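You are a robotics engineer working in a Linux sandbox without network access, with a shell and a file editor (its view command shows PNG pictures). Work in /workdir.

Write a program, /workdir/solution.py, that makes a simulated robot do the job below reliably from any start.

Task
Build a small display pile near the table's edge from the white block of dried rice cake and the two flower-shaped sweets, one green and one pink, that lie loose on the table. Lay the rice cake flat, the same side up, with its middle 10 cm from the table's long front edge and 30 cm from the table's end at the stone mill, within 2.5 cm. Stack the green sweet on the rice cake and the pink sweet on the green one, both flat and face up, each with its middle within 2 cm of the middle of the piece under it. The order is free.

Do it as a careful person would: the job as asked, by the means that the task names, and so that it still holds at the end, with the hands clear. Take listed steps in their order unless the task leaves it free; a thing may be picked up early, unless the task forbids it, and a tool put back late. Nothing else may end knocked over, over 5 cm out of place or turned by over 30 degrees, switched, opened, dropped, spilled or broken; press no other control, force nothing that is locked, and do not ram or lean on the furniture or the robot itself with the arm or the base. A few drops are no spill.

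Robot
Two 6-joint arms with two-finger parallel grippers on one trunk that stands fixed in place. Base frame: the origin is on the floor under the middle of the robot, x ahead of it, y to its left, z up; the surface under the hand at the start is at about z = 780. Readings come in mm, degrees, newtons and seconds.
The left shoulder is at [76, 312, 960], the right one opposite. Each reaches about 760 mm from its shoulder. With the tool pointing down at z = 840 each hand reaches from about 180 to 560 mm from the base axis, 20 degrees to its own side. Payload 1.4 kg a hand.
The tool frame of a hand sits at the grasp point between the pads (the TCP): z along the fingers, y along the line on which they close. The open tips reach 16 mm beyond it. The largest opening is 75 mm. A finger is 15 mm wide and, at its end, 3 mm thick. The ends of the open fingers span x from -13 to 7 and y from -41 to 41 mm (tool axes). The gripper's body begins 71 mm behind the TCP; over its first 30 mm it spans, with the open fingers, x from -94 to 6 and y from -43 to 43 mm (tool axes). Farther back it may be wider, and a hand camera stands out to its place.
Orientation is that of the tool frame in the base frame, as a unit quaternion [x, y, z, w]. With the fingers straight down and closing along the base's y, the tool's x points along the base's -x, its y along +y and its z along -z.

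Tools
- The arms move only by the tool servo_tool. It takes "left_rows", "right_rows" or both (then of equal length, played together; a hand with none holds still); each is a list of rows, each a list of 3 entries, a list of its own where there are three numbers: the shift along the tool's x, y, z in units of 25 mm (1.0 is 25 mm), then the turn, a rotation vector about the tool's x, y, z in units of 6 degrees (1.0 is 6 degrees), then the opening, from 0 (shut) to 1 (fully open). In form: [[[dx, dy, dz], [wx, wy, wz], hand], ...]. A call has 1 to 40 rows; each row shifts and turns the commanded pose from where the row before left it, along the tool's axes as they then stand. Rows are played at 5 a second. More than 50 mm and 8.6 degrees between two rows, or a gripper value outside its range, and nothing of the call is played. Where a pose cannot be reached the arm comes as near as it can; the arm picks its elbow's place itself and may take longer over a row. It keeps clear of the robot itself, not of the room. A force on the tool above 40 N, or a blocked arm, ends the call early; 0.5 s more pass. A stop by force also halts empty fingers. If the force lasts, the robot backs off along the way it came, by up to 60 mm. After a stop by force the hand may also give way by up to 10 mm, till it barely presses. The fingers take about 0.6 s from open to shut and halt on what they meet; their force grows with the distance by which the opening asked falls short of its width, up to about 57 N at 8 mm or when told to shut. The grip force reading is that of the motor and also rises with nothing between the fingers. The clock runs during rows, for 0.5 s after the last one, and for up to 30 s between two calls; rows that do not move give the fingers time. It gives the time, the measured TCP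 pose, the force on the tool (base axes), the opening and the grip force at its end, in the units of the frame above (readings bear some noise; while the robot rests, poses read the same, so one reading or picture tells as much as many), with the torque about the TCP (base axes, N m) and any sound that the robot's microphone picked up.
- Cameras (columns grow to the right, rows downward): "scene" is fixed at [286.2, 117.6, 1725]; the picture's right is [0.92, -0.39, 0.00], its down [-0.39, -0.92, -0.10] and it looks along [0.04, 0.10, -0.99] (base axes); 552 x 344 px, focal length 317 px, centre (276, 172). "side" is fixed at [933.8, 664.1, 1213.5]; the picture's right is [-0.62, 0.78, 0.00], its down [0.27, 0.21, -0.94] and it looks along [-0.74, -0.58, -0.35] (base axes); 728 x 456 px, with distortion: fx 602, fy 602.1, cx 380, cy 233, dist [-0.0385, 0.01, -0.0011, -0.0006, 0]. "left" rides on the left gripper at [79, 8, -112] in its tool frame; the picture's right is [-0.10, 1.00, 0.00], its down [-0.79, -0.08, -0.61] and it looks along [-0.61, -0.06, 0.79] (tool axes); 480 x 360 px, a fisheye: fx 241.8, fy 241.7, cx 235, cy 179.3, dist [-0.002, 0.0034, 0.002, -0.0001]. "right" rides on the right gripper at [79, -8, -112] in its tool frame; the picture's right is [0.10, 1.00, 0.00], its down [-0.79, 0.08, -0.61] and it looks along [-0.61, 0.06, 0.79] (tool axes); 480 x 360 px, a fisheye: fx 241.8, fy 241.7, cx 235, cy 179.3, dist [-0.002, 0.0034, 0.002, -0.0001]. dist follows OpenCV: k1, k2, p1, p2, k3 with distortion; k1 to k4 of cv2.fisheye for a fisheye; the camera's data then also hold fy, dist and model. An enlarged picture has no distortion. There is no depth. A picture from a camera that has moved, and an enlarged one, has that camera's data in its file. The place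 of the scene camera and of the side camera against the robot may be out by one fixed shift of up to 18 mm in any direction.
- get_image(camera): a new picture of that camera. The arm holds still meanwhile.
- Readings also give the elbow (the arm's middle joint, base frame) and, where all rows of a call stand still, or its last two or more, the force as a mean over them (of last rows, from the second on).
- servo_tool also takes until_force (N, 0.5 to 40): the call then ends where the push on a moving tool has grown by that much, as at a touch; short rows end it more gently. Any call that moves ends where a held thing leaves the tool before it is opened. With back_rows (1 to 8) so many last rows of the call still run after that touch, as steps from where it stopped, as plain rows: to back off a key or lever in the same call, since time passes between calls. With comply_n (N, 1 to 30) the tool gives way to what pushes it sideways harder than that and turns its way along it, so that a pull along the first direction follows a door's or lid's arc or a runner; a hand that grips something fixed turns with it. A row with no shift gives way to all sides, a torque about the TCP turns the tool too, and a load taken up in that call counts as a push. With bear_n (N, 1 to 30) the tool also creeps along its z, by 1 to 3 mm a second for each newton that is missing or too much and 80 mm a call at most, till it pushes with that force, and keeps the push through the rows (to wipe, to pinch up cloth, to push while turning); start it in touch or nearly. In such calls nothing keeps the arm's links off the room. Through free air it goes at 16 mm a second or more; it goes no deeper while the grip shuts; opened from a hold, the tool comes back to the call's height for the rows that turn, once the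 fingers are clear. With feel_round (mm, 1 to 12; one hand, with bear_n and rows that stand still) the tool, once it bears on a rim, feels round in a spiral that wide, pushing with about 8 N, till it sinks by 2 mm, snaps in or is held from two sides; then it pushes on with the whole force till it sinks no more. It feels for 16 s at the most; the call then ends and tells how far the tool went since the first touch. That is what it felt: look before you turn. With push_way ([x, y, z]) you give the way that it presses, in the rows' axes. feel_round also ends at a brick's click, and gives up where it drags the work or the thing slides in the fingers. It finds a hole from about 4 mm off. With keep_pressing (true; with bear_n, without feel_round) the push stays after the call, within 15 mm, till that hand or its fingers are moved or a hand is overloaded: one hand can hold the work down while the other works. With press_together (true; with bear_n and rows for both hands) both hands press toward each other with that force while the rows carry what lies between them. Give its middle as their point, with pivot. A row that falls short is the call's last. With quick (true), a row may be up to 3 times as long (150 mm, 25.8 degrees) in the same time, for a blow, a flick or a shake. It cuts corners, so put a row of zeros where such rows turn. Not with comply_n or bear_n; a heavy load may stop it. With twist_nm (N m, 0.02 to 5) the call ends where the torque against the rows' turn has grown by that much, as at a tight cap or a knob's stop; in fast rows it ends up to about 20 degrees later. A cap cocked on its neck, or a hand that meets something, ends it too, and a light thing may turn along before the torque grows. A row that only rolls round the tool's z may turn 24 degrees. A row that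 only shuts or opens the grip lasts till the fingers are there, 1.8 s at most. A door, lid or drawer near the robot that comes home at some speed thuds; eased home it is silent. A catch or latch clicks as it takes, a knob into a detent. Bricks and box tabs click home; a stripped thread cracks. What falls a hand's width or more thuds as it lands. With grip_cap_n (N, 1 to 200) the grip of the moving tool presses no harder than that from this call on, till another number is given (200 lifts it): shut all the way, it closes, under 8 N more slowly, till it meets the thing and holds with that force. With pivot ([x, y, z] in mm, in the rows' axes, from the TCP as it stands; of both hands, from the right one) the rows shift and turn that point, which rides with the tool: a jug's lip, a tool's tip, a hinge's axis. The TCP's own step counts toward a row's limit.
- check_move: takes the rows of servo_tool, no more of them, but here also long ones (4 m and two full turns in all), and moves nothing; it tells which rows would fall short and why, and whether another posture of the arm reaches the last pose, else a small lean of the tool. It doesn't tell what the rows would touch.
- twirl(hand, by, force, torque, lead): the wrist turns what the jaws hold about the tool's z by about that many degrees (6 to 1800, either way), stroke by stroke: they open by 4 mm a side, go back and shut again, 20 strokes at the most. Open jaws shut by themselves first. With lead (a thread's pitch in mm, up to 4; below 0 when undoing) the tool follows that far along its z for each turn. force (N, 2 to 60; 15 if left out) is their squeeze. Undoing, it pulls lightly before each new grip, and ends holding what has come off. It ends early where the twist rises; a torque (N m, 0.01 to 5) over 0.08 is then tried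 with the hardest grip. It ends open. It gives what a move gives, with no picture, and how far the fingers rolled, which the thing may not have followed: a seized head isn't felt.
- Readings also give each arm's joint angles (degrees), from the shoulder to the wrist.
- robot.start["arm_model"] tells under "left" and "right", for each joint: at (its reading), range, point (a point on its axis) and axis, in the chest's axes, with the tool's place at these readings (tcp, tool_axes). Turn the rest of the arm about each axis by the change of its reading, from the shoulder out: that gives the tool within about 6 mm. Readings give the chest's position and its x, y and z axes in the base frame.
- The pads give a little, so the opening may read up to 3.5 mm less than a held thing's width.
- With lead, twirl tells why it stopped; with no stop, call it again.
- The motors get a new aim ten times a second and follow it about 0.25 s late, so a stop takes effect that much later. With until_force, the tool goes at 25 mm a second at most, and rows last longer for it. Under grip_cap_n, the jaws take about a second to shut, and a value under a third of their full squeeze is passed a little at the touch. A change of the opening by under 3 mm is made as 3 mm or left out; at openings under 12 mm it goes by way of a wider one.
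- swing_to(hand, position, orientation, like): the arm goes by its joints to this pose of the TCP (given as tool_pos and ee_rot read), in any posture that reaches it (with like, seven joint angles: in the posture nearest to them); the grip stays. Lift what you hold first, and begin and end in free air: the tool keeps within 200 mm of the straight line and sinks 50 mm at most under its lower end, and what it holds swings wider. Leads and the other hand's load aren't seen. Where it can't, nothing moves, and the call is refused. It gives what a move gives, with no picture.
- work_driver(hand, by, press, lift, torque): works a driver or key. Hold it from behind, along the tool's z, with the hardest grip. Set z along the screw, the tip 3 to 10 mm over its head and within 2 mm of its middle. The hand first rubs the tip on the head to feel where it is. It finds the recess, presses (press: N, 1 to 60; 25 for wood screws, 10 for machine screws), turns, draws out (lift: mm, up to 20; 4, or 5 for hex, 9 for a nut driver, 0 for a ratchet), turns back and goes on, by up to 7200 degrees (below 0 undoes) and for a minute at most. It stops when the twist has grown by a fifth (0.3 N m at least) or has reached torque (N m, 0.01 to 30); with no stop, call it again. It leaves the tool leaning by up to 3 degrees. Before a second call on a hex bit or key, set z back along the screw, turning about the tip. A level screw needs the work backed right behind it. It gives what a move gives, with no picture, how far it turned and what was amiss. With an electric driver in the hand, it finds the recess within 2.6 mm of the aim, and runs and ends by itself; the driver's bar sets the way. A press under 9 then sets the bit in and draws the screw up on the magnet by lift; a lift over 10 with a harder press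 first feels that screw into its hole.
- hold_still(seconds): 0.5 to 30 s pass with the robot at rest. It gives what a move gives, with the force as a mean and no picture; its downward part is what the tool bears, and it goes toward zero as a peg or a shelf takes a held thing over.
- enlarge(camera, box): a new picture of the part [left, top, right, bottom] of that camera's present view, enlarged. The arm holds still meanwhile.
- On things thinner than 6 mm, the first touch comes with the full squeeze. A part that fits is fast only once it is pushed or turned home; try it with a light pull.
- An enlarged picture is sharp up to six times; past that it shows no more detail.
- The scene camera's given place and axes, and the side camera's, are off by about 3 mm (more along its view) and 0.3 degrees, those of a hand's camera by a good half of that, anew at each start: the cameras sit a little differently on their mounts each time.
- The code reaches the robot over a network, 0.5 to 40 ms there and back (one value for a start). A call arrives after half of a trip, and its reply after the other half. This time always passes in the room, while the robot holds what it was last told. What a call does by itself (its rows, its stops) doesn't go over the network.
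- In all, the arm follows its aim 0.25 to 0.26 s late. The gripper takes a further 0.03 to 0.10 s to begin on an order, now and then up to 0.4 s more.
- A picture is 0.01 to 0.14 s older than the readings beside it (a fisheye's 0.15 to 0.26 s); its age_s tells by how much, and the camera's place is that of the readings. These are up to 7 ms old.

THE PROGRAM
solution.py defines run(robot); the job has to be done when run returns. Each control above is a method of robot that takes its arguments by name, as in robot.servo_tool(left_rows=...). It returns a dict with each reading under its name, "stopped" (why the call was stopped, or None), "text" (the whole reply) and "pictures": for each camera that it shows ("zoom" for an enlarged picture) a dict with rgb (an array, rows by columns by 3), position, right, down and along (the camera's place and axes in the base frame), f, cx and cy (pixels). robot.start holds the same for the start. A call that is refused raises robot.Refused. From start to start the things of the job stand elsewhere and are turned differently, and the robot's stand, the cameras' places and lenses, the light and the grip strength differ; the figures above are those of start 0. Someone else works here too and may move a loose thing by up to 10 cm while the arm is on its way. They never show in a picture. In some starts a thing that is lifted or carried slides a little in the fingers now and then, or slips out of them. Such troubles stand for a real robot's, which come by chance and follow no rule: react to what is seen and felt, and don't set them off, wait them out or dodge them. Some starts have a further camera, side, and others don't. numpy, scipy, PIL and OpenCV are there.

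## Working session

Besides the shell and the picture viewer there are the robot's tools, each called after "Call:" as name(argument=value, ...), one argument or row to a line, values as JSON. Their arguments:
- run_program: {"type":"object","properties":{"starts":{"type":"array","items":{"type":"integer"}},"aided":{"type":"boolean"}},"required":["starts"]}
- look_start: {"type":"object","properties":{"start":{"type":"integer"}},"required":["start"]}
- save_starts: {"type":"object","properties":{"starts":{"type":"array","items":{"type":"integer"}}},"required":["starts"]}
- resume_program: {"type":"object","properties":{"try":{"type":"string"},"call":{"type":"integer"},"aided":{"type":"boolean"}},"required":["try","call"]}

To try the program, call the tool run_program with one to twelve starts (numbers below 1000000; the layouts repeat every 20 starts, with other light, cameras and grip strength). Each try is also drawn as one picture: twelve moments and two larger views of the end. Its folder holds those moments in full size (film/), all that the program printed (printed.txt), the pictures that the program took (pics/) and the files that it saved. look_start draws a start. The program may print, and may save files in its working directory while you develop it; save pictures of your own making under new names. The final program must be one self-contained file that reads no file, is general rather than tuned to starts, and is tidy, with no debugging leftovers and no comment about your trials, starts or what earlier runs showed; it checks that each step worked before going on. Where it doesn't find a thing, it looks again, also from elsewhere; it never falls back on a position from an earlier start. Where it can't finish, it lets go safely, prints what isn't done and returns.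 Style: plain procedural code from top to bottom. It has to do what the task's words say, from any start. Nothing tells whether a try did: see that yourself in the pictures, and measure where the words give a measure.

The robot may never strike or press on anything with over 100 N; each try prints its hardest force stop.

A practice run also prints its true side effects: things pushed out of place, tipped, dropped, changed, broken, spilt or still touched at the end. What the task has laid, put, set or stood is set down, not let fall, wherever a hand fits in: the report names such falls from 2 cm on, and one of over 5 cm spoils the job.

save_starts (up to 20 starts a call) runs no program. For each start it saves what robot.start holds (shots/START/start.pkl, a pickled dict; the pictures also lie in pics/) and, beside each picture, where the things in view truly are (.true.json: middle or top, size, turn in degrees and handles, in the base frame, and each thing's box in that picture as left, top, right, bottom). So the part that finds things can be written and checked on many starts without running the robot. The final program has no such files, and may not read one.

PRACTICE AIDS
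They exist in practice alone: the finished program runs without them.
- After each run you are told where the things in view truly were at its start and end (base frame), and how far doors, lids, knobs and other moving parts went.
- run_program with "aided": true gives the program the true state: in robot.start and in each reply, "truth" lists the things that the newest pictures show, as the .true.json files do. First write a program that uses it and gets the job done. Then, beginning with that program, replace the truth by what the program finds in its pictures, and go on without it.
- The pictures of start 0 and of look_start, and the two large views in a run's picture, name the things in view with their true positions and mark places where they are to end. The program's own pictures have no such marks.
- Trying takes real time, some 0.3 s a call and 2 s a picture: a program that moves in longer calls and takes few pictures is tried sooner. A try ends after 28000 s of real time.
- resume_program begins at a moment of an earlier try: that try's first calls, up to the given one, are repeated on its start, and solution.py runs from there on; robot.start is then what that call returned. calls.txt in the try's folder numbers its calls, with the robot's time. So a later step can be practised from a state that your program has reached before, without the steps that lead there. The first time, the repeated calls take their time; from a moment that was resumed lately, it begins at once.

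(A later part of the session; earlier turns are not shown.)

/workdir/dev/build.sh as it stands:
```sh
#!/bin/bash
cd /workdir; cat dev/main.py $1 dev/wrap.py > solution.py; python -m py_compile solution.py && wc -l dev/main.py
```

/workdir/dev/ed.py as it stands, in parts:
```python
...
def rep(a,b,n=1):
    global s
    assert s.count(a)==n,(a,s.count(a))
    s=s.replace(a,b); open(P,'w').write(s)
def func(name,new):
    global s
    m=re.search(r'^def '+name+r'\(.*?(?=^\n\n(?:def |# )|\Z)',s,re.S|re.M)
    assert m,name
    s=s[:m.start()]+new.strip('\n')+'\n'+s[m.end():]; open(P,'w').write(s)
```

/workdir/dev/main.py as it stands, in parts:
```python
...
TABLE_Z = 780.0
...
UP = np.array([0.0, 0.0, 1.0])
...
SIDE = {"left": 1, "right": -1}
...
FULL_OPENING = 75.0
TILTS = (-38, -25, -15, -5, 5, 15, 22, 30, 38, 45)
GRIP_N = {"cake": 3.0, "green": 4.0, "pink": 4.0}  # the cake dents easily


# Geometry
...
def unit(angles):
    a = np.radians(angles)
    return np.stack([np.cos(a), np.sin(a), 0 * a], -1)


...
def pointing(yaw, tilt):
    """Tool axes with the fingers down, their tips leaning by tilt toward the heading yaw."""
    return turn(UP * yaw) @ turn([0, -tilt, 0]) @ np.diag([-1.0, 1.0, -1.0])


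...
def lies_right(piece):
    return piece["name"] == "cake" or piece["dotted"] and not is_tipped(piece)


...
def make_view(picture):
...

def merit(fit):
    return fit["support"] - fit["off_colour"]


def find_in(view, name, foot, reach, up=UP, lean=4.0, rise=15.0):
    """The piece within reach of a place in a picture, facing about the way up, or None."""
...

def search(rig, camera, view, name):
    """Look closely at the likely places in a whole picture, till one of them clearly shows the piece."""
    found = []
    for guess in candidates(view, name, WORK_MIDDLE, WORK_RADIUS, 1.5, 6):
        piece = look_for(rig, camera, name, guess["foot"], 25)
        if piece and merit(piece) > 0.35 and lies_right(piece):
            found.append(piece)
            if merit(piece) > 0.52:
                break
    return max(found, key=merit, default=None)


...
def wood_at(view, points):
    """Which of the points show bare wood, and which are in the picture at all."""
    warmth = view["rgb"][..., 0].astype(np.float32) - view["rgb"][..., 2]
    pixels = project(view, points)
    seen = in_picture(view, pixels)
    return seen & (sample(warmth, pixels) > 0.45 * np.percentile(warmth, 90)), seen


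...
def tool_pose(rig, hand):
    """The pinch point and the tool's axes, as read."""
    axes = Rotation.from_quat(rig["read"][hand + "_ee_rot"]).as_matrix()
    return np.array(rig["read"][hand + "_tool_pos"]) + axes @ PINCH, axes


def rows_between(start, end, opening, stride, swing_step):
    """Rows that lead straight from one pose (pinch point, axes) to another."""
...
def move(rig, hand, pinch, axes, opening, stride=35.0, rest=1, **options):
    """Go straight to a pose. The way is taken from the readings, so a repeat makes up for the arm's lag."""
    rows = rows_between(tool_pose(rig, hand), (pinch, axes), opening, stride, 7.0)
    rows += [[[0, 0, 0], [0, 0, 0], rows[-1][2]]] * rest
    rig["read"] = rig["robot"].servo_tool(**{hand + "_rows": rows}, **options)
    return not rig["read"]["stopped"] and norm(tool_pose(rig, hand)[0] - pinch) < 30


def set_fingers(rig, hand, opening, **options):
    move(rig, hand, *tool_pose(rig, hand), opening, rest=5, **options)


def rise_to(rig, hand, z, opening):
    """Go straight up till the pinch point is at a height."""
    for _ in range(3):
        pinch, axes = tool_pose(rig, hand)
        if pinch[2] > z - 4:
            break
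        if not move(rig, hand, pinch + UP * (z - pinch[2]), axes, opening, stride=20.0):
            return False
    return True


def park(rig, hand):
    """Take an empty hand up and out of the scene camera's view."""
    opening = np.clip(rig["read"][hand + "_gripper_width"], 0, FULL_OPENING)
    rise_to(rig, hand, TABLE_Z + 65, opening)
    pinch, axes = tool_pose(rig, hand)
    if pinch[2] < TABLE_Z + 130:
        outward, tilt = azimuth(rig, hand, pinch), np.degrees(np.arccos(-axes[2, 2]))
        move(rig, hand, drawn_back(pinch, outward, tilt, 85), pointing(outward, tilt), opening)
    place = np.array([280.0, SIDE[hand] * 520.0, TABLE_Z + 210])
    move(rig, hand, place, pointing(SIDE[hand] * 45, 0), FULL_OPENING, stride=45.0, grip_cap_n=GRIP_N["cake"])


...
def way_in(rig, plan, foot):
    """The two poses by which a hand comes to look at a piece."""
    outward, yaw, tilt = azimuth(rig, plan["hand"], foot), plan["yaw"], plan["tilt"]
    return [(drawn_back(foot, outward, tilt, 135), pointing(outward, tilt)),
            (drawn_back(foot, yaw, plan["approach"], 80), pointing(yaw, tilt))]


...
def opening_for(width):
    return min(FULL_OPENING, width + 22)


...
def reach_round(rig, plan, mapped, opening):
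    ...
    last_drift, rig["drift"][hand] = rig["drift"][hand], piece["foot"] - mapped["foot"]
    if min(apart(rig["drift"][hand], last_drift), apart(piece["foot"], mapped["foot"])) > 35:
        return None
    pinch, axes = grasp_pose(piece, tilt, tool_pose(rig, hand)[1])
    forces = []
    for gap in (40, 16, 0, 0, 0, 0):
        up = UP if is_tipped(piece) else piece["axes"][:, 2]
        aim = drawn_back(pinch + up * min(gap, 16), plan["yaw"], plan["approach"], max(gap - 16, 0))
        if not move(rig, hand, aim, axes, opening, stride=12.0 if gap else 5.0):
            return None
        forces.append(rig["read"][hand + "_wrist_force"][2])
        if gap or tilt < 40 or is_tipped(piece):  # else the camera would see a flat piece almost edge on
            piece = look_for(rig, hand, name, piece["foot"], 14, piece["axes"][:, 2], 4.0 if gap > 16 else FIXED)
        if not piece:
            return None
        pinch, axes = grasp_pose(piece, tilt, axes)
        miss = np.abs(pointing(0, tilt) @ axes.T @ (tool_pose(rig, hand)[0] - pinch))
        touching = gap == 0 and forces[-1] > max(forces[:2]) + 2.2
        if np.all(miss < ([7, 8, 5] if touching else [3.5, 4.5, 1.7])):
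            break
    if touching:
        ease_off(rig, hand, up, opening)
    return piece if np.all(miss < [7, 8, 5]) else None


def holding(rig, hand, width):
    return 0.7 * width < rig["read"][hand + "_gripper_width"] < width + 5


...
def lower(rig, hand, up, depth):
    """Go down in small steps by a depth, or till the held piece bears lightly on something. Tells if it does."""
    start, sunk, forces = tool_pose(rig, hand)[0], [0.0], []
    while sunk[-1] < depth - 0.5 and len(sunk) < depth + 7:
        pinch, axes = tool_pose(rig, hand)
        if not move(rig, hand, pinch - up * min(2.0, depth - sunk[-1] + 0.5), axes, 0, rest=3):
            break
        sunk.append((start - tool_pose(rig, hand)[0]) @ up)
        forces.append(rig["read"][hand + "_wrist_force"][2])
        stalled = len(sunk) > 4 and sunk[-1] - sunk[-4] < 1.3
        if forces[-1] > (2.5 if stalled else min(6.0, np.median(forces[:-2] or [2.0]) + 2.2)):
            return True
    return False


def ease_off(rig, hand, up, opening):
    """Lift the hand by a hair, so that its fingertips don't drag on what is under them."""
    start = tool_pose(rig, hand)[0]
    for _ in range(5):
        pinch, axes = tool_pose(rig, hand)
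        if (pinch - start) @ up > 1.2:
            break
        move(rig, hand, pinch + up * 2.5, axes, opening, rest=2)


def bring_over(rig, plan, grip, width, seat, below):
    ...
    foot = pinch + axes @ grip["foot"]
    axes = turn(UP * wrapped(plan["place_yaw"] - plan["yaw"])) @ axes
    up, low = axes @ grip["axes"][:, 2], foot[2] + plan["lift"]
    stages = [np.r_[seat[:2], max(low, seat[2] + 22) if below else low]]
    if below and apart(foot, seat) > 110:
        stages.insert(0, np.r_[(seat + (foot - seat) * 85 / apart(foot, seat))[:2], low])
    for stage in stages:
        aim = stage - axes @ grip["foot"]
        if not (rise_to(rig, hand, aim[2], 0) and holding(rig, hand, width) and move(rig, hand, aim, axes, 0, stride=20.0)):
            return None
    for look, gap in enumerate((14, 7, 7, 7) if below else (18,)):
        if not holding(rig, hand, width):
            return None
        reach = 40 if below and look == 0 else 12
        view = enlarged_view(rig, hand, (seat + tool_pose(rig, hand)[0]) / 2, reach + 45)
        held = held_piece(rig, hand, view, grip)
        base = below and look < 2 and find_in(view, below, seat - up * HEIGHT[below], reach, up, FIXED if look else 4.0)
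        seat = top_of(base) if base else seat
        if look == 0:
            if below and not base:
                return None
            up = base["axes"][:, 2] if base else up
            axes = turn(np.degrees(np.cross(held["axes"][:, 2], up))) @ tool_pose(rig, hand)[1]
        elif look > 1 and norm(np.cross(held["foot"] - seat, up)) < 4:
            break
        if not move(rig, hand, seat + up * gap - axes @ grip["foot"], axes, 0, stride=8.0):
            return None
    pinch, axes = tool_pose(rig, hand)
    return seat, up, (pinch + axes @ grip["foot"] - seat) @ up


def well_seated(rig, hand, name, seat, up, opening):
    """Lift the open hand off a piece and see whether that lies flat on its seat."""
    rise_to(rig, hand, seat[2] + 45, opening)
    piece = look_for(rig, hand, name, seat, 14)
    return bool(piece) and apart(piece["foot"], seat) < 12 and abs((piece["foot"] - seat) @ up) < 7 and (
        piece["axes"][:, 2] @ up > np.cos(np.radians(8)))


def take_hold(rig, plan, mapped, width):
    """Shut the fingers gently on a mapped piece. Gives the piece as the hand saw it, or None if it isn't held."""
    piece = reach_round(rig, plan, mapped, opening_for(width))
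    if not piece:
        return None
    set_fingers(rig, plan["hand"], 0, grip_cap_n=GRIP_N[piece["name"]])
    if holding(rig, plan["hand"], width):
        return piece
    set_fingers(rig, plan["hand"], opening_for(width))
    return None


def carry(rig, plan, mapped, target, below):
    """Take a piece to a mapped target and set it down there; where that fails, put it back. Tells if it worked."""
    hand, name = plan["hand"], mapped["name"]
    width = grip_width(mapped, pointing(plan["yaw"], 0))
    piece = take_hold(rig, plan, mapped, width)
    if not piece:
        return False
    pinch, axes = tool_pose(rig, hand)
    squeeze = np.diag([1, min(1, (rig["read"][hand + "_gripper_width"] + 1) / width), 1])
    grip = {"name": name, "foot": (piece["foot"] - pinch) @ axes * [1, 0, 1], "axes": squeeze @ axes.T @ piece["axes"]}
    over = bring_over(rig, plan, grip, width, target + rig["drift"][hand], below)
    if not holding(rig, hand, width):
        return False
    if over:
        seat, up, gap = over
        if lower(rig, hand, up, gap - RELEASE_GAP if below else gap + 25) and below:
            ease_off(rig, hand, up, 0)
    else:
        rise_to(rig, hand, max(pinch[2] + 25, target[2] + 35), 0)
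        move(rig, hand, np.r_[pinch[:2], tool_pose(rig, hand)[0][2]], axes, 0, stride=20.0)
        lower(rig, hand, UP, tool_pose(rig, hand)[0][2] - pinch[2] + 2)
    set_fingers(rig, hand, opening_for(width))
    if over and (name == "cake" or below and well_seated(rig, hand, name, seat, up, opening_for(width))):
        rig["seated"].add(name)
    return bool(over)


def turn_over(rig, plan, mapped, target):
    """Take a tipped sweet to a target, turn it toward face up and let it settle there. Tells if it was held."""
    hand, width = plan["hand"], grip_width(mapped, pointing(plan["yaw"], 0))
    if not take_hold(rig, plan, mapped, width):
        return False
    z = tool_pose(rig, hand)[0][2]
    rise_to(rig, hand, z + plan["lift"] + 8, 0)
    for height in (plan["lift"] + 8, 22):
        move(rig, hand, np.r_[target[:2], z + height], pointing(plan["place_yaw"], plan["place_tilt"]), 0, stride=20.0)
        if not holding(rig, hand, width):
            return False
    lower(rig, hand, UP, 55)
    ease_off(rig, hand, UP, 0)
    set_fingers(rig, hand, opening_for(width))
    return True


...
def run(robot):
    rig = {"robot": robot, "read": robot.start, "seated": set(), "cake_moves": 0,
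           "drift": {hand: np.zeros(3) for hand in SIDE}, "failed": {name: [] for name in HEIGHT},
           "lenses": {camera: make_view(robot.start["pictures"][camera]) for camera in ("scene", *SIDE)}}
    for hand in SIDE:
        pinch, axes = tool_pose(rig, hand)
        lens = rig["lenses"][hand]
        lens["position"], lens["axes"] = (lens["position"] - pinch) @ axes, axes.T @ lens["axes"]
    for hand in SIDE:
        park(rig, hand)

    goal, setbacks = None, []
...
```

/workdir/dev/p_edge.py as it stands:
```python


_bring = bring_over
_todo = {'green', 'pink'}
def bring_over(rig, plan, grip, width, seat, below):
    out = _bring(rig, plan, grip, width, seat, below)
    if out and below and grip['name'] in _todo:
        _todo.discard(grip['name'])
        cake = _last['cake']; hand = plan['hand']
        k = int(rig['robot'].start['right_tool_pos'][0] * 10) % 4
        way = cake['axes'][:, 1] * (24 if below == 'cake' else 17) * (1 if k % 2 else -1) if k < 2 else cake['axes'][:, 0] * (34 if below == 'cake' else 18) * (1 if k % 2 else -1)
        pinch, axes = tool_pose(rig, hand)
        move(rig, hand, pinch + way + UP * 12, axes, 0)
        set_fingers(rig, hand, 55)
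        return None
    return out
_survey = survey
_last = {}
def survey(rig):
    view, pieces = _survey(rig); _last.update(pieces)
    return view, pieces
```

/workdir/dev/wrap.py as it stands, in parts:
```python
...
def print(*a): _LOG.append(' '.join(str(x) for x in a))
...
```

```bash
cd /workdir/dev && cp main.py main_020.py && cat ed.py && python - <<'E'
from ed import *
rep('''GRIP_N = {"cake": 3.0, "green": 4.0, "pink": 4.0}  # the cake dents easily
''','''GRIP_N = {"cake": 3.0, "green": 4.0, "pink": 4.0}
SHUT_TO = {"cake": 0.85, "green": 0.0, "pink": 0.0}  # as a part of the width: the cake is soft and dents easily
''')
func('move','''def move(rig, hand, pinch, axes, opening=None, stride=35.0, rest=1, **options):
    """Go straight to a pose. The way is taken from the readings, so a repeat makes up for the arm's lag."""
    if opening is not None:
        rig["opening"][hand] = opening
    rows = rows_between(tool_pose(rig, hand), (pinch, axes), rig["opening"][hand], stride, 7.0)
    rows += [[[0, 0, 0], [0, 0, 0], rows[-1][2]]] * rest
    rig["read"] = rig["robot"].servo_tool(**{hand + "_rows": rows}, **options)
    return not rig["read"]["stopped"] and norm(tool_pose(rig, hand)[0] - pinch) < 30
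''')
rep('def rise_to(rig, hand, z, opening):','def rise_to(rig, hand, z):')
rep('(z - pinch[2]), axes, opening, stride=20.0)','(z - pinch[2]), axes, stride=20.0)')
rep('''    opening = np.clip(rig["read"][hand + "_gripper_width"], 0, FULL_OPENING)
    rise_to(rig, hand, TABLE_Z + 65, opening)
''','''    rise_to(rig, hand, TABLE_Z + 65)
''')
rep('pointing(outward, tilt), opening)\n','pointing(outward, tilt))\n')
rep('if not move(rig, hand, aim, axes, opening, stride=12.0 if gap else 5.0):','if not move(rig, hand, aim, axes, stride=12.0 if gap else 5.0):')
rep('''        ease_off(rig, hand, up, opening)
''','''        ease_off(rig, hand, up)
''')
func('holding','''def holding(rig, hand, width):
    return 0.7 * width < rig["read"][hand + "_gripper_width"] < width + 5 and rig["read"][hand + "_grip_force"] > 0.7
''')
rep('+ 0.5), axes, 0, rest=3)','+ 0.5), axes, rest=3)')
rep('def ease_off(rig, hand, up, opening):','def ease_off(rig, hand, up):')
rep('pinch + up * 2.5, axes, opening, rest=2)','pinch + up * 2.5, axes, rest=2)')
rep('rise_to(rig, hand, aim[2], 0) and holding(rig, hand, width) and move(rig, hand, aim, axes, 0, stride=20.0)','rise_to(rig, hand, aim[2]) and holding(rig, hand, width) and move(rig, hand, aim, axes, stride=20.0)')
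rep('grip["foot"], axes, 0, stride=8.0)','grip["foot"], axes, stride=8.0)')
rep('def well_seated(rig, hand, name, seat, up, opening):','def well_seated(rig, hand, name, seat, up):')
rep('rise_to(rig, hand, seat[2] + 45, opening)','rise_to(rig, hand, seat[2] + 45)')
rep('set_fingers(rig, plan["hand"], 0, grip_cap_n=GRIP_N[piece["name"]])','set_fingers(rig, plan["hand"], width * SHUT_TO[piece["name"]], grip_cap_n=GRIP_N[piece["name"]])')
rep('ease_off(rig, hand, up, 0)','ease_off(rig, hand, up)')
rep('target[2] + 35), 0)','target[2] + 35))')
rep('[0][2]], axes, 0, stride=20.0)','[0][2]], axes, stride=20.0)')
rep('well_seated(rig, hand, name, seat, up, opening_for(width))','well_seated(rig, hand, name, seat, up)')
rep('z + plan["lift"] + 8, 0)','z + plan["lift"] + 8)')
rep('plan["place_tilt"]), 0, stride=20.0)','plan["place_tilt"]), stride=20.0)')
rep('ease_off(rig, hand, UP, 0)','ease_off(rig, hand, UP)')
rep('''"cake_moves": 0,
''','''"cake_moves": 0,
           "opening": {hand: FULL_OPENING for hand in SIDE},
''')
rep('''        if piece and merit(piece) > 0.35 and lies_right(piece):
''','''        if piece and merit(piece) > 0.35 and lies_right(piece) and on_wood(view, piece):
''')
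rep('''def search(rig, camera''','''def on_wood(view, piece):
    wood, seen = wood_at(view, piece["foot"] + unit(np.arange(0, 360, 10.0)) * 42)
    return wood.sum() >= 0.5 * seen.sum()


def search(rig, camera''')
E
sed -i 's/, axes, 0)/, axes)/' p_edge.py p_far.py; cat p_far.py; grep -n "opening" main.py | cut -c1-150; ls /workdir/dev /workdir/shots
```

```text
import re
P='/workdir/dev/main.py'
s=open(P).read()
def rep(a,b,n=1):
    global s
    assert s.count(a)==n,(a,s.count(a))
    s=s.replace(a,b); open(P,'w').write(s)
def func(name,new):
    global s
    m=re.search(r'^def '+name+r'\(.*?(?=^\n\n(?:def |# )|\Z)',s,re.S|re.M)
    assert m,name
    s=s[:m.start()]+new.strip('\n')+'\n'+s[m.end():]; open(P,'w').write(s)


_next, _search = next_step, search
_state = {'n': 0, 'blind': {'cake', 'green', 'pink'}}
def next_step(rig, pieces, goal):
    front, y = goal[0] - 100, goal[1]
    variant = int(rig['robot'].start['right_tool_pos'][0] * 10) % 2
    todo = [[('green', [front + 305, y + 110]), ('pink', [front + 22, y - 150]), ('cake', [front + 200, y + 390])],
            [('cake', [front + 285, y + 110]), ('pink', [front + 22, y + 380]), ('green', [front + 260, y - 110])]][variant]
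    while _state['n'] < 3:
        name, xy = todo[_state['n']]
        if name in pieces and apart(pieces[name]['foot'], np.r_[xy, 780]) < 30 or len(rig['failed'][name]) > 2:
            _state['n'] += 1; rig['failed'][name].clear()
            continue
        return name, np.r_[xy, TABLE_Z], None
    step = _next(rig, pieces, goal)
    if step and step[0] in _state['blind'] and step[0] != 'cake':
        _state['blind'].discard(step[0]); pieces.pop(step[0], None)
    return step
def search(rig, camera, view, name):
    if camera == 'scene' and name == 'cake' and _state['n'] == 2 and 'cake' in _state['blind']:
        _state['blind'].discard('cake'); return None
    return _search(rig, camera, view, name)
491:def rows_between(start, end, opening, stride, swing_step):
497:             float(opening / FULL_OPENING)] for i in range(count)]
500:def move(rig, hand, pinch, axes, opening=None, stride=35.0, rest=1, **options):
502:    if opening is not None:
503:        rig["opening"][hand] = opening
504:    rows = rows_between(tool_pose(rig, hand), (pinch, axes), rig["opening"][hand], stride, 7.0)
510:def set_fingers(rig, hand, opening, **options):
511:    move(rig, hand, *tool_pose(rig, hand), opening, rest=5, **options)
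595:def opening_for(width):
602:    sideways = np.array([width / 2 + 7, opening_for(width) / 2 + 4])
690:def reach_round(rig, plan, mapped, opening):
694:        move(rig, hand, pinch, axes, opening, stride=40.0)
812:    piece = reach_round(rig, plan, mapped, opening_for(width))
818:    set_fingers(rig, plan["hand"], opening_for(width))
843:    set_fingers(rig, hand, opening_for(width))
862:    set_fingers(rig, hand, opening_for(width))
915:           "opening": {hand: FULL_OPENING for hand in SIDE},
/workdir/dev:
build.sh
cal.pkl
calib.py
ed.py
edit1.py
err.py
fits.py
fits2.py
lean.pkl
main.py
main_006.py
main_017.py
main_018.py
main_020.py
mont.py
p_edge.py
p_far.py
score.py
shape.py
show.py
t1.py
t10.py
t11.py
t12.py
t13.py
t14.py
t15.py
t16.py
t17.py
t18.py
t19.py
t2.py
t20.py
t3.py
t4.py
t5.py
t6.py
t7.py
t8.py
t9.py
tc.py
v1.py
vis.py
wrap.py

/workdir/shots:
0
1
10
11
12
13
14
15
16
17
18
19
2
200
201
202
203
204
205
206
207
208
209
210
211
212
213
214
215
216
217
218
219
220
221
222
223
224
225
226
227
228
229
230
231
232
233
234
235
236
237
238
239
240
241
242
243
244
245
246
247
248
249
250
251
252
253
254
255
256
257
258
259
260
261
262
263
264
265
266
267
268
269
270
271
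272
273
274
275
276
277
278
279
3
309
316
318
329
336
338
349
356
358
369
376
378
389
396
398
4
409
416
418
429
436
438
449
456
458
469
476
478
489
496
498
5
516
536
556
576
596
6
616
636
656
676
696
7
8
9
```

```bash
cd /workdir && cat > dev/t21.py <<'E'
import sys,pickle,json,os;sys.path.insert(0,'/workdir/dev')
from main import *
res=[]
for d in sorted(map(int,os.listdir('shots'))):
    s=pickle.load(open(f'shots/{d}/start.pkl','rb'))
    v=make_view(s['pictures']['scene'])
    t=json.load(open(f'shots/{d}/pics/000_scene.true.json'))
    for x in t['things']:
        if 'rice cake' in x['name'] or 'sweet' in x['name']:
            c=np.array(x['centre'],float);c[2]=780
            w,se=wood_at(v,c+unit(np.arange(0,360,10.))*42)
            res.append((round(w.sum()/max(1,se.sum()),2),d,x['name']))
print(sorted(res)[:20],len(res))
E
python dev/t21.py; dev/build.sh
```

```text
[(np.float64(0.36), 222, 'dried rice cake'), (np.float64(0.36), 223, 'pressed sugar sweet'), (np.float64(0.39), 207, 'dried rice cake'), (np.float64(0.39), 449, 'dried rice cake'), (np.float64(0.42), 3, 'pressed sugar sweet'), (np.float64(0.42), 277, 'dried rice cake'), (np.float64(0.44), 204, 'dried rice cake'), (np.float64(0.44), 262, 'dried rice cake'), (np.float64(0.44), 469, 'pressed sugar sweet'), (np.float64(0.47), 223, 'dried rice cake'), (np.float64(0.47), 268, 'pressed sugar sweet'), (np.float64(0.47), 269, 'pressed sugar sweet'), (np.float64(0.47), 616, 'dried rice cake'), (np.float64(0.5), 458, 'dried rice cake'), (np.float64(0.53), 276, 'pressed sugar sweet'), (np.float64(0.53), 596, 'pressed sugar sweet'), (np.float64(0.56), 6, 'dried rice cake'), (np.float64(0.56), 576, 'pressed sugar sweet'), (np.float64(0.58), 11, 'pressed sugar sweet'), (np.float64(0.58), 202, 'dried rice cake')]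 420
945 dev/main.py
```

```bash
cd /workdir/dev && python - <<'E'
from ed import *
import re
func('on_wood','''def merit(view, piece):
    """How surely a fit is the piece: by its edges, its colour and the bare table round it."""
    wood, seen = wood_at(view, piece["foot"] + unit(np.arange(0, 360, 10.0)) * 42)
    return piece["support"] - piece["off_colour"] - 0.5 * max(0, np.mean(seen & ~wood) - 0.25)
''')
rep('''def merit(fit):
    return fit["support"] - fit["off_colour"]


''','')
rep('''        if piece and merit(piece) > 0.35 and lies_right(piece) and on_wood(view, piece):
            found.append(piece)
            if merit(piece) > 0.52:
                break
    return max(found, key=merit, default=None)
''','''        if piece and merit(view, piece) > 0.35 and lies_right(piece):
            found.append(piece)
            if merit(view, piece) > 0.52:
                break
    return max(found, key=lambda piece: merit(view, piece), default=None)
''')
E
./build.sh
```

```text
942 dev/main.py
```

Call:
run_program(
  starts=[7,16,476,256,28,65,101,102,103,104,106,110],
  aided=true,
)

```text
start 7: the program ran to its end; ended at 150 s after 128 calls; force stops 0; side effects: none; picture: runs/021_start7/film.png
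truly, at the start (base frame, mm): dried rice cake middle [422.0, 169.0, 787.0], turned -13.0 degrees; table front strip top [410.0, 330.0, 780.0], turned -90.0 degrees; pressed sugar sweet middle [483.0, -12.0, 786.0], turned 142.0 degrees; pressed sugar sweet middle [460.0, 49.0, 786.0], turned -28.0 degrees; tin lid middle [630.0, -120.0, 859.0], turned -98.0 degrees; soybean tin middle [630.0, -120.0, 822.0], turned -98.0 degrees; teaspoon middle [565.0, 130.0, 787.0], turned -84.0 degrees; wooden paddle middle [575.0, 332.0, 784.0], turned -86.0 degrees; tin lid middle [655.0, 410.0, 859.0], turned -98.0 degrees; kitchen scale tare button middle [632.0, 510.0, 799.0], slid to -0.0 (shut 0.0, open 2.0); matcha tin middle [655.0, 410.0, 822.0], turned -98.0 degrees
truly, at the end (base frame, mm): dried rice cake middle [368.0, -113.0, 787.0], turned -54.0 degrees; table front strip top [410.0, 330.0, 780.0], turned -90.0 degrees; pressed sugar sweet middle [371.0, -111.0, 801.0], turned 124.0 degrees; pressed sugar sweet middle [374.0, -111.0, 814.0], turned -56.0 degrees; kitchen scale tare button middle [632.0, 510.0, 799.0], slid to -0.0 (shut 0.0, open 2.0); tin lid middle [655.0, 410.0, 859.0], turned -98.0 degrees; tin lid middle [630.0, -330.0, 859.0], turned -98.0 degrees; wooden paddle middle [575.0, 332.0, 784.0], turned -86.0 degrees; matcha tin middle [655.0, 410.0, 822.0], turned -98.0 degrees; soybean flour tin middle [630.0, -330.0, 822.0], turned -98.0 degrees
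truly, parts that move: kitchen scale tare button slides from 0 (shut) to 2 (open) mm: -0 at the start, -0 to -0 on the way, -0 at the end; kitchen timer dial turns from 0 (shut) to 355 (open) degrees: 0 at the start, 0 to 0 on the way, 0 at the end; induction plate heat dial turns from 210 (shut) to 0 (open) degrees: 210 at the start, 210 to 210 on the way, 210 at the end
192 lines; The pile is built.

start 16: the program ran to its end; ended at 272 s after 229 calls; force stops 0; side effects: none; picture: runs/021_start16/film.png
truly, at the start (base frame, mm): dried rice cake middle [403.0, 211.0, 787.0], turned 133.0 degrees; table front strip top [460.0, 330.0, 780.0], turned -90.0 degrees; pressed sugar sweet middle [472.0, 80.0, 786.0], turned 56.0 degrees; pressed sugar sweet middle [415.0, 99.0, 786.0], turned -119.0 degrees; teaspoon middle [615.0, 130.0, 787.0], turned -84.0 degrees; wooden paddle middle [625.0, 332.0, 784.0], turned -86.0 degrees; tin lid middle [680.0, -120.0, 859.0], turned -98.0 degrees; soybean tin middle [680.0, -120.0, 822.0], turned -98.0 degrees; kitchen timer dial middle [710.0, 240.0, 828.0], turned to 0.0 degrees (shut 0.0, open 355.0); kitchen timer middle [710.0, 240.0, 797.0], turned -90.0 degrees; tin lid middle [680.0, -330.0, 859.0], turned -98.0 degrees; tin lid middle [705.0, 410.0, 859.0], turned -98.0 degrees; soybean flour tin middle [680.0, -330.0, 822.0], turned -98.0 degrees; matcha tin middle [705.0, 410.0, 822.0], turned -98.0 degrees
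truly, at the end (base frame, mm): dried rice cake middle [426.0, -124.0, 787.0], turned 129.0 degrees; table front strip top [460.0, 330.0, 780.0], turned -90.0 degrees; pressed sugar sweet middle [427.0, -123.0, 801.0], turned 14.0 degrees; pressed sugar sweet middle [423.0, -124.0, 814.0], turned -169.0 degrees
truly, parts that move: kitchen timer dial turns from 0 (shut) to 355 (open) degrees: 0 at the start, 0 to 0 on the way, 0 at the end
337 lines; The pile is built.

start 476: the program ran to its end; ended at 293 s after 266 calls; force stops 0; side effects: none; picture: runs/021_start476/film.png
truly, at the start (base frame, mm): dried rice cake middle [403.0, 211.0, 787.0], turned 133.0 degrees; table front strip top [460.0, 330.0, 780.0], turned -90.0 degrees; pressed sugar sweet middle [472.0, 80.0, 786.0], turned 56.0 degrees; pressed sugar sweet middle [415.0, 99.0, 786.0], turned -119.0 degrees; wooden paddle middle [625.0, 332.0, 784.0], turned -86.0 degrees; teaspoon middle [615.0, 130.0, 787.0], turned -84.0 degrees; tin lid middle [680.0, -120.0, 859.0], turned -98.0 degrees; kitchen timer dial middle [710.0, 240.0, 828.0], turned to 0.0 degrees (shut 0.0, open 355.0); soybean tin middle [680.0, -120.0, 822.0], turned -98.0 degrees; kitchen timer middle [710.0, 240.0, 797.0], turned -90.0 degrees; tin lid middle [705.0, 410.0, 859.0], turned -98.0 degrees
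truly, at the end (base frame, mm): dried rice cake middle [430.0, -116.0, 787.0], turned 102.0 degrees; table front strip top [460.0, 330.0, 780.0], turned -90.0 degrees; pressed sugar sweet middle [433.0, -114.0, 801.0], turned 54.0 degrees; pressed sugar sweet middle [435.0, -113.0, 814.0], turned -168.0 degrees
truly, parts that move: kitchen timer dial turns from 0 (shut) to 355 (open) degrees: 0 at the start, 0 to 0 on the way, 0 at the end; kitchen scale tare button slides from 0 (shut) to 2 (open) mm: -0 at the start, -0 to -0 on the way, -0 at the end; induction plate heat dial turns from 210 (shut) to 0 (open) degrees: 210 at the start, 210 to 210 on the way, 210 at the end
396 lines; The pile is built.

start 256: the program ran to its end; ended at 191 s after 169 calls; force stops 0; side effects: none; picture: runs/021_start256/film.png
truly, at the start (base frame, mm): dried rice cake middle [403.0, 211.0, 787.0], turned 133.0 degrees; table front strip top [460.0, 330.0, 780.0], turned -90.0 degrees; pressed sugar sweet middle [472.0, 80.0, 786.0], turned 56.0 degrees; pressed sugar sweet middle [415.0, 99.0, 786.0], turned -119.0 degrees; teaspoon middle [615.0, 130.0, 787.0], turned -84.0 degrees; wooden paddle middle [625.0, 332.0, 784.0], turned -86.0 degrees; tin lid middle [680.0, -120.0, 859.0], turned -98.0 degrees; soybean tin middle [680.0, -120.0, 822.0], turned -98.0 degrees; kitchen timer dial middle [710.0, 240.0, 828.0], turned to 0.0 degrees (shut 0.0, open 355.0)
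truly, at the end (base frame, mm): dried rice cake middle [424.0, -112.0, 787.0], turned 130.0 degrees; table front strip top [460.0, 330.0, 780.0], turned -90.0 degrees; pressed sugar sweet middle [423.0, -110.0, 801.0], turned 14.0 degrees; pressed sugar sweet middle [423.0, -109.0, 814.0], turned -168.0 degrees
truly, parts that move: kitchen timer dial turns from 0 (shut) to 355 (open) degrees: 0 at the start, 0 to 0 on the way, 0 at the end; kitchen scale tare button slides from 0 (shut) to 2 (open) mm: -0 at the start, -0 to -0 on the way, -0 at the end; induction plate heat dial turns from 210 (shut) to 0 (open) degrees: 210 at the start, 210 to 210 on the way, 210 at the end
257 lines; The pile is built.

start 28: the program ran to its end; ended at 194 s after 165 calls; force stops 0; side effects: none; picture: runs/021_start28/film.png
truly, at the start (base frame, mm): dried rice cake middle [293.0, 203.0, 787.0], turned -71.0 degrees; table front strip top [360.0, 380.0, 780.0], turned -90.0 degrees; pressed sugar sweet middle [427.0, 69.0, 786.0], turned 169.0 degrees; pressed sugar sweet middle [279.0, 2.0, 786.0], turned -119.0 degrees; teaspoon middle [515.0, 180.0, 787.0], turned -84.0 degrees; tin lid middle [580.0, -70.0, 859.0], turned -98.0 degrees; wooden paddle middle [525.0, 382.0, 784.0], turned -86.0 degrees; kitchen timer dial middle [610.0, 290.0, 828.0], turned to 0.0 degrees (shut 0.0, open 355.0); soybean tin middle [580.0, -70.0, 822.0], turned -98.0 degrees; kitchen timer middle [610.0, 290.0, 797.0], turned -90.0 degrees; tin lid middle [580.0, -280.0, 859.0], turned -98.0 degrees; soybean flour tin middle [580.0, -280.0, 822.0], turned -98.0 degrees; induction plate heat dial middle [689.0, 140.0, 817.0], turned to 210.0 degrees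 (shut 210.0, open 0.0); tin lid middle [605.0, 460.0, 859.0], turned -98.0 degrees; matcha tin middle [605.0, 460.0, 822.0], turned -98.0 degrees; small dish middle [708.0, -180.0, 792.0], turned -90.0 degrees
truly, at the end (base frame, mm): dried rice cake middle [319.0, -67.0, 787.0], turned -58.0 degrees; table front strip top [360.0, 380.0, 780.0], turned -90.0 degrees; pressed sugar sweet middle [319.0, -63.0, 801.0], turned 159.0 degrees; pressed sugar sweet middle [321.0, -61.0, 814.0], turned -163.0 degrees; tin lid middle [605.0, 460.0, 859.0], turned -98.0 degrees; kitchen scale tare button middle [582.0, 560.0, 799.0], slid to -0.0 (shut 0.0, open 2.0); wooden paddle middle [525.0, 382.0, 784.0], turned -86.0 degrees; matcha tin middle [605.0, 460.0, 822.0], turned -98.0 degrees; tin lid middle [580.0, -280.0, 859.0], turned -98.0 degrees; soybean flour tin middle [580.0, -280.0, 822.0], turned -98.0 degrees
truly, parts that move: kitchen timer dial turns from 0 (shut) to 355 (open) degrees: 0 at the start, 0 to 0 on the way, 0 at the end; induction plate heat dial turns from 210 (shut) to 0 (open) degrees: 210 at the start, 210 to 210 on the way, 210 at the end; kitchen scale tare button slides from 0 (shut) to 2 (open) mm: -0 at the start, -0 to -0 on the way, -0 at the end
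243 lines; The pile is built.

start 65: the program ran to its end; ended at 208 s after 176 calls; force stops 0; side effects: none; picture: runs/021_start65/film.png
truly, at the start (base frame, mm): dried rice cake middle [317.0, 81.0, 787.0], turned -128.0 degrees; table front strip top [360.0, 280.0, 780.0], turned -90.0 degrees; pressed sugar sweet middle [418.0, 31.0, 786.0], turned -58.0 degrees; pressed sugar sweet middle [387.0, -108.0, 786.0], turned 152.0 degrees; tin lid middle [580.0, -170.0, 859.0], turned -98.0 degrees; soybean tin middle [580.0, -170.0, 822.0], turned -98.0 degrees; teaspoon middle [515.0, 80.0, 787.0], turned -84.0 degrees; tin lid middle [580.0, -380.0, 859.0], turned -98.0 degrees; wooden paddle middle [525.0, 282.0, 784.0], turned -86.0 degrees; soybean flour tin middle [580.0, -380.0, 822.0], turned -98.0 degrees; kitchen timer dial middle [610.0, 190.0, 828.0], turned to 0.0 degrees (shut 0.0, open 355.0); kitchen timer middle [610.0, 190.0, 797.0], turned -90.0 degrees
truly, at the end (base frame, mm): dried rice cake middle [324.0, -163.0, 787.0], turned -167.0 degrees; table front strip top [360.0, 280.0, 780.0], turned -90.0 degrees; pressed sugar sweet middle [328.0, -162.0, 801.0], turned -95.0 degrees; pressed sugar sweet middle [328.0, -160.0, 814.0], turned 122.0 degrees; tin lid middle [580.0, -380.0, 859.0], turned -98.0 degrees; kitchen scale tare button middle [582.0, 460.0, 799.0], slid to -0.0 (shut 0.0, open 2.0); soybean flour tin middle [580.0, -380.0, 822.0], turned -98.0 degrees; tin lid middle [605.0, 360.0, 859.0], turned -98.0 degrees; matcha tin middle [605.0, 360.0, 822.0], turned -98.0 degrees; wooden paddle middle [525.0, 282.0, 784.0], turned -86.0 degrees; kitchen scale middle [665.0, 520.0, 789.0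], turned -87.0 degrees
truly, parts that move: kitchen timer dial turns from 0 (shut) to 355 (open) degrees: 0 at the start, 0 to 0 on the way, 0 at the end; kitchen scale tare button slides from 0 (shut) to 2 (open) mm: -0 at the start, -0 to -0 on the way, -0 at the end; induction plate heat dial turns from 210 (shut) to 0 (open) degrees: 210 at the start, 210 to 210 on the way, 210 at the end
262 lines; The pile is built.

start 101: the program ran to its end; ended at 142 s after 122 calls; force stops 0; side effects: none; picture: runs/021_start101/film.png
truly, at the start (base frame, mm): dried rice cake middle [337.0, 60.0, 787.0], turned 106.0 degrees; table front strip top [410.0, 280.0, 780.0], turned -90.0 degrees; pressed sugar sweet middle [474.0, -27.0, 786.0], turned -83.0 degrees; pressed sugar sweet middle [343.0, -20.0, 786.0], turned -137.0 degrees; tin lid middle [630.0, -170.0, 859.0], turned -98.0 degrees; soybean tin middle [630.0, -170.0, 822.0], turned -98.0 degrees; teaspoon middle [565.0, 80.0, 787.0], turned -84.0 degrees; wooden paddle middle [575.0, 282.0, 784.0], turned -86.0 degrees; tin lid middle [630.0, -380.0, 859.0], turned -98.0 degrees; soybean flour tin middle [630.0, -380.0, 822.0], turned -98.0 degrees; kitchen timer dial middle [660.0, 190.0, 828.0], turned to 0.0 degrees (shut 0.0, open 355.0); kitchen timer middle [660.0, 190.0, 797.0], turned -90.0 degrees; tin lid middle [655.0, 360.0, 859.0], turned -98.0 degrees; matcha tin middle [655.0, 360.0, 822.0], turned -98.0 degrees
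truly, at the end (base frame, mm): dried rice cake middle [368.0, -172.0, 787.0], turned 12.0 degrees; table front strip top [410.0, 280.0, 780.0], turned -90.0 degrees; pressed sugar sweet middle [368.0, -174.0, 801.0], turned -98.0 degrees; pressed sugar sweet middle [372.0, -171.0, 814.0], turned -170.0 degrees; tin lid middle [630.0, -380.0, 859.0], turned -98.0 degrees; kitchen scale tare button middle [632.0, 460.0, 799.0], slid to -0.0 (shut 0.0, open 2.0); soybean flour tin middle [630.0, -380.0, 822.0], turned -98.0 degrees; wooden paddle middle [575.0, 282.0, 784.0], turned -86.0 degrees
truly, parts that move: kitchen timer dial turns from 0 (shut) to 355 (open) degrees: 0 at the start, 0 to 0 on the way, 0 at the end; kitchen scale tare button slides from 0 (shut) to 2 (open) mm: -0 at the start, -0 to -0 on the way, -0 at the end; induction plate heat dial turns from 210 (shut) to 0 (open) degrees: 210 at the start, 210 to 210 on the way, 210 at the end
182 lines; The pile is built.

start 102: the program ran to its end; ended at 1323 s after 1047 calls; force stops 0; side effects: rice cake broken; picture: runs/021_start102/film.png
truly, at the start (base frame, mm): dried rice cake middle [336.0, 22.0, 787.0], turned 90.0 degrees; table front strip top [460.0, 330.0, 780.0], turned -90.0 degrees; pressed sugar sweet middle [555.0, -95.0, 786.0], turned -13.0 degrees; pressed sugar sweet middle [437.0, -12.0, 786.0], turned 162.0 degrees; teaspoon middle [615.0, 130.0, 787.0], turned -84.0 degrees; wooden paddle middle [625.0, 332.0, 784.0], turned -86.0 degrees; tin lid middle [680.0, -120.0, 859.0], turned -98.0 degrees; soybean tin middle [680.0, -120.0, 822.0], turned -98.0 degrees; kitchen timer dial middle [710.0, 240.0, 828.0], turned to 0.0 degrees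 (shut 0.0, open 355.0); tin lid middle [680.0, -330.0, 859.0], turned -98.0 degrees
truly, at the end (base frame, mm): dried rice cake middle [432.0, -119.0, 787.0], turned 14.0 degrees; table front strip top [460.0, 330.0, 780.0], turned -90.0 degrees; pressed sugar sweet middle [439.0, -118.0, 801.0], turned -23.0 degrees; pressed sugar sweet middle [437.0, -12.0, 786.0], turned 162.0 degrees; kitchen scale tare button middle [682.0, 510.0, 799.0], slid to -0.0 (shut 0.0, open 2.0)
truly, parts that move: kitchen timer dial turns from 0 (shut) to 355 (open) degrees: 0 at the start, 0 to 0 on the way, 0 at the end; kitchen scale tare button slides from 0 (shut) to 2 (open) mm: -0 at the start, -0 to -0 on the way, -0 at the end
1614 lines; The pile isn't finished: the pieces didn't stay where they were put

start 103: the program ran to its end; ended at 232 s after 205 calls; force stops 0; side effects: none; picture: runs/021_start103/film.png
truly, at the start (base frame, mm): dried rice cake middle [521.0, 207.0, 787.0], turned -140.0 degrees; table front strip top [460.0, 380.0, 780.0], turned -90.0 degrees; pressed sugar sweet middle [552.0, 53.0, 786.0], turned -15.0 degrees; pressed sugar sweet middle [340.0, 149.0, 786.0], turned -179.0 degrees; tin lid middle [680.0, -70.0, 859.0], turned -98.0 degrees; soybean tin middle [680.0, -70.0, 822.0], turned -98.0 degrees; teaspoon middle [615.0, 180.0, 787.0], turned -84.0 degrees; tin lid middle [680.0, -280.0, 859.0], turned -98.0 degrees; soybean flour tin middle [680.0, -280.0, 822.0], turned -98.0 degrees
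truly, at the end (base frame, mm): dried rice cake middle [417.0, -66.0, 787.0], turned 157.0 degrees; table front strip top [460.0, 380.0, 780.0], turned -90.0 degrees; pressed sugar sweet middle [417.0, -70.0, 801.0], turned -21.0 degrees; pressed sugar sweet middle [417.0, -73.0, 814.0], turned 135.0 degrees; wooden paddle middle [625.0, 382.0, 784.0], turned -86.0 degrees
truly, parts that move: kitchen timer dial turns from 0 (shut) to 355 (open) degrees: 0 at the start, 0 to 0 on the way, 0 at the end; induction plate heat dial turns from 210 (shut) to 0 (open) degrees: 210 at the start, 210 to 210 on the way, 210 at the end
297 lines; The pile is built.

start 104: the program ran to its end; ended at 165 s after 140 calls; force stops 0; side effects: none; picture: runs/021_start104/film.png
truly, at the start (base frame, mm): dried rice cake middle [360.0, 138.0, 787.0], turned 80.0 degrees; table front strip top [410.0, 280.0, 780.0], turned -90.0 degrees; pressed sugar sweet middle [502.0, -26.0, 786.0], turned 49.0 degrees; pressed sugar sweet middle [386.0, -37.0, 786.0], turned -138.0 degrees; tin lid middle [630.0, -170.0, 859.0], turned -98.0 degrees; soybean tin middle [630.0, -170.0, 822.0], turned -98.0 degrees; teaspoon middle [565.0, 80.0, 787.0], turned -84.0 degrees; wooden paddle middle [575.0, 282.0, 784.0], turned -86.0 degrees; tin lid middle [630.0, -380.0, 859.0], turned -98.0 degrees; soybean flour tin middle [630.0, -380.0, 822.0], turned -98.0 degrees
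truly, at the end (base frame, mm): dried rice cake middle [367.0, -164.0, 787.0], turned 12.0 degrees; table front strip top [410.0, 280.0, 780.0], turned -90.0 degrees; pressed sugar sweet middle [369.0, -163.0, 801.0], turned 48.0 degrees; pressed sugar sweet middle [367.0, -164.0, 814.0], turned -170.0 degrees; tin lid middle [630.0, -380.0, 859.0], turned -98.0 degrees; soybean flour tin middle [630.0, -380.0, 822.0], turned -98.0 degrees; wooden paddle middle [575.0, 282.0, 784.0], turned -86.0 degrees
truly, parts that move: kitchen timer dial turns from 0 (shut) to 355 (open) degrees: 0 at the start, 0 to 0 on the way, 0 at the end; induction plate heat dial turns from 210 (shut) to 0 (open) degrees: 210 at the start, 210 to 210 on the way, 210 at the end
211 lines; The pile is built.

start 106: the program ran to its end; ended at 195 s after 163 calls; force stops 0; side effects: none; picture: runs/021_start106/film.png
truly, at the start (base frame, mm): dried rice cake middle [369.0, 133.0, 787.0], turned 164.0 degrees; table front strip top [360.0, 330.0, 780.0], turned -90.0 degrees; pressed sugar sweet middle [440.0, 2.0, 786.0], turned -163.0 degrees; pressed sugar sweet middle [320.0, -49.0, 786.0], turned -178.0 degrees; teaspoon middle [515.0, 130.0, 787.0], turned -84.0 degrees; tin lid middle [580.0, -120.0, 859.0], turned -98.0 degrees; wooden paddle middle [525.0, 332.0, 784.0], turned -86.0 degrees; kitchen timer dial middle [610.0, 240.0, 828.0], turned to 0.0 degrees (shut 0.0, open 355.0); soybean tin middle [580.0, -120.0, 822.0], turned -98.0 degrees; kitchen timer middle [610.0, 240.0, 797.0], turned -90.0 degrees; tin lid middle [580.0, -330.0, 859.0], turned -98.0 degrees; soybean flour tin middle [580.0, -330.0, 822.0], turned -98.0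 degrees; induction plate heat dial middle [689.0, 90.0, 817.0], turned to 210.0 degrees (shut 210.0, open 0.0); tin lid middle [605.0, 410.0, 859.0], turned -98.0 degrees; matcha tin middle [605.0, 410.0, 822.0], turned -98.0 degrees
truly, at the end (base frame, mm): dried rice cake middle [326.0, -118.0, 787.0], turned 122.0 degrees; table front strip top [360.0, 330.0, 780.0], turned -90.0 degrees; pressed sugar sweet middle [328.0, -117.0, 801.0], turned 161.0 degrees; pressed sugar sweet middle [329.0, -118.0, 814.0], turned -164.0 degrees; kitchen scale tare button middle [582.0, 510.0, 799.0], slid to -0.0 (shut 0.0, open 2.0); tin lid middle [605.0, 410.0, 859.0], turned -98.0 degrees; tin lid middle [580.0, -330.0, 859.0], turned -98.0 degrees; wooden paddle middle [525.0, 332.0, 784.0], turned -86.0 degrees; matcha tin middle [605.0, 410.0, 822.0], turned -98.0 degrees; soybean flour tin middle [580.0, -330.0, 822.0], turned -98.0 degrees; kitchen scale middle [665.0, 570.0, 789.0], turned -87.0 degrees
truly, parts that move: kitchen timer dial turns from 0 (shut) to 355 (open) degrees: 0 at the start, 0 to 0 on the way, 0 at the end; induction plate heat dial turns from 210 (shut) to 0 (open) degrees: 210 at the start, 210 to 210 on the way, 210 at the end; kitchen scale tare button slides from 0 (shut) to 2 (open) mm: -0 at the start, -0 to -0 on the way, -0 at the end
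240 lines; The pile is built.

start 110: the program ran to its end; ended at 147 s after 127 calls; force stops 0; side effects: none; picture: runs/021_start110/film.png
truly, at the start (base frame, mm): dried rice cake middle [260.0, 99.0, 787.0], turned -34.0 degrees; table front strip top [360.0, 330.0, 780.0], turned -90.0 degrees; pressed sugar sweet middle [375.0, -5.0, 786.0], turned 86.0 degrees; pressed sugar sweet middle [248.0, 20.0, 786.0], turned 172.0 degrees; teaspoon middle [515.0, 130.0, 787.0], turned -84.0 degrees; wooden paddle middle [525.0, 332.0, 784.0], turned -86.0 degrees; tin lid middle [580.0, -120.0, 859.0], turned -98.0 degrees; kitchen timer dial middle [610.0, 240.0, 828.0], turned to 0.0 degrees (shut 0.0, open 355.0); soybean tin middle [580.0, -120.0, 822.0], turned -98.0 degrees; kitchen timer middle [610.0, 240.0, 797.0], turned -90.0 degrees; tin lid middle [580.0, -330.0, 859.0], turned -98.0 degrees; induction plate heat dial middle [689.0, 90.0, 817.0], turned to 210.0 degrees (shut 210.0, open 0.0); tin lid middle [605.0, 410.0, 859.0], turned -98.0 degrees; soybean flour tin middle [580.0, -330.0, 822.0], turned -98.0 degrees; matcha tin middle [605.0, 410.0, 822.0], turned -98.0 degrees
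truly, at the end (base frame, mm): dried rice cake middle [325.0, -119.0, 787.0], turned -58.0 degrees; table front strip top [360.0, 330.0, 780.0], turned -90.0 degrees; pressed sugar sweet middle [326.0, -117.0, 801.0], turned 52.0 degrees; pressed sugar sweet middle [325.0, -118.0, 814.0], turned 160.0 degrees; kitchen scale tare button middle [582.0, 510.0, 799.0], slid to -0.0 (shut 0.0, open 2.0); tin lid middle [605.0, 410.0, 859.0], turned -98.0 degrees; tin lid middle [580.0, -330.0, 859.0], turned -98.0 degrees; matcha tin middle [605.0, 410.0, 822.0], turned -98.0 degrees; wooden paddle middle [525.0, 332.0, 784.0], turned -86.0 degrees; soybean flour tin middle [580.0, -330.0, 822.0], turned -98.0 degrees; kitchen scale middle [665.0, 570.0, 789.0], turned -87.0 degrees
truly, parts that move: kitchen timer dial turns from 0 (shut) to 355 (open) degrees: 0 at the start, 0 to 0 on the way, 0 at the end; induction plate heat dial turns from 210 (shut) to 0 (open) degrees: 210 at the start, 210 to 210 on the way, 210 at the end; kitchen scale tare button slides from 0 (shut) to 2 (open) mm: -0 at the start, -0 to -0 on the way, -0 at the end
196 lines; The pile is built.
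```

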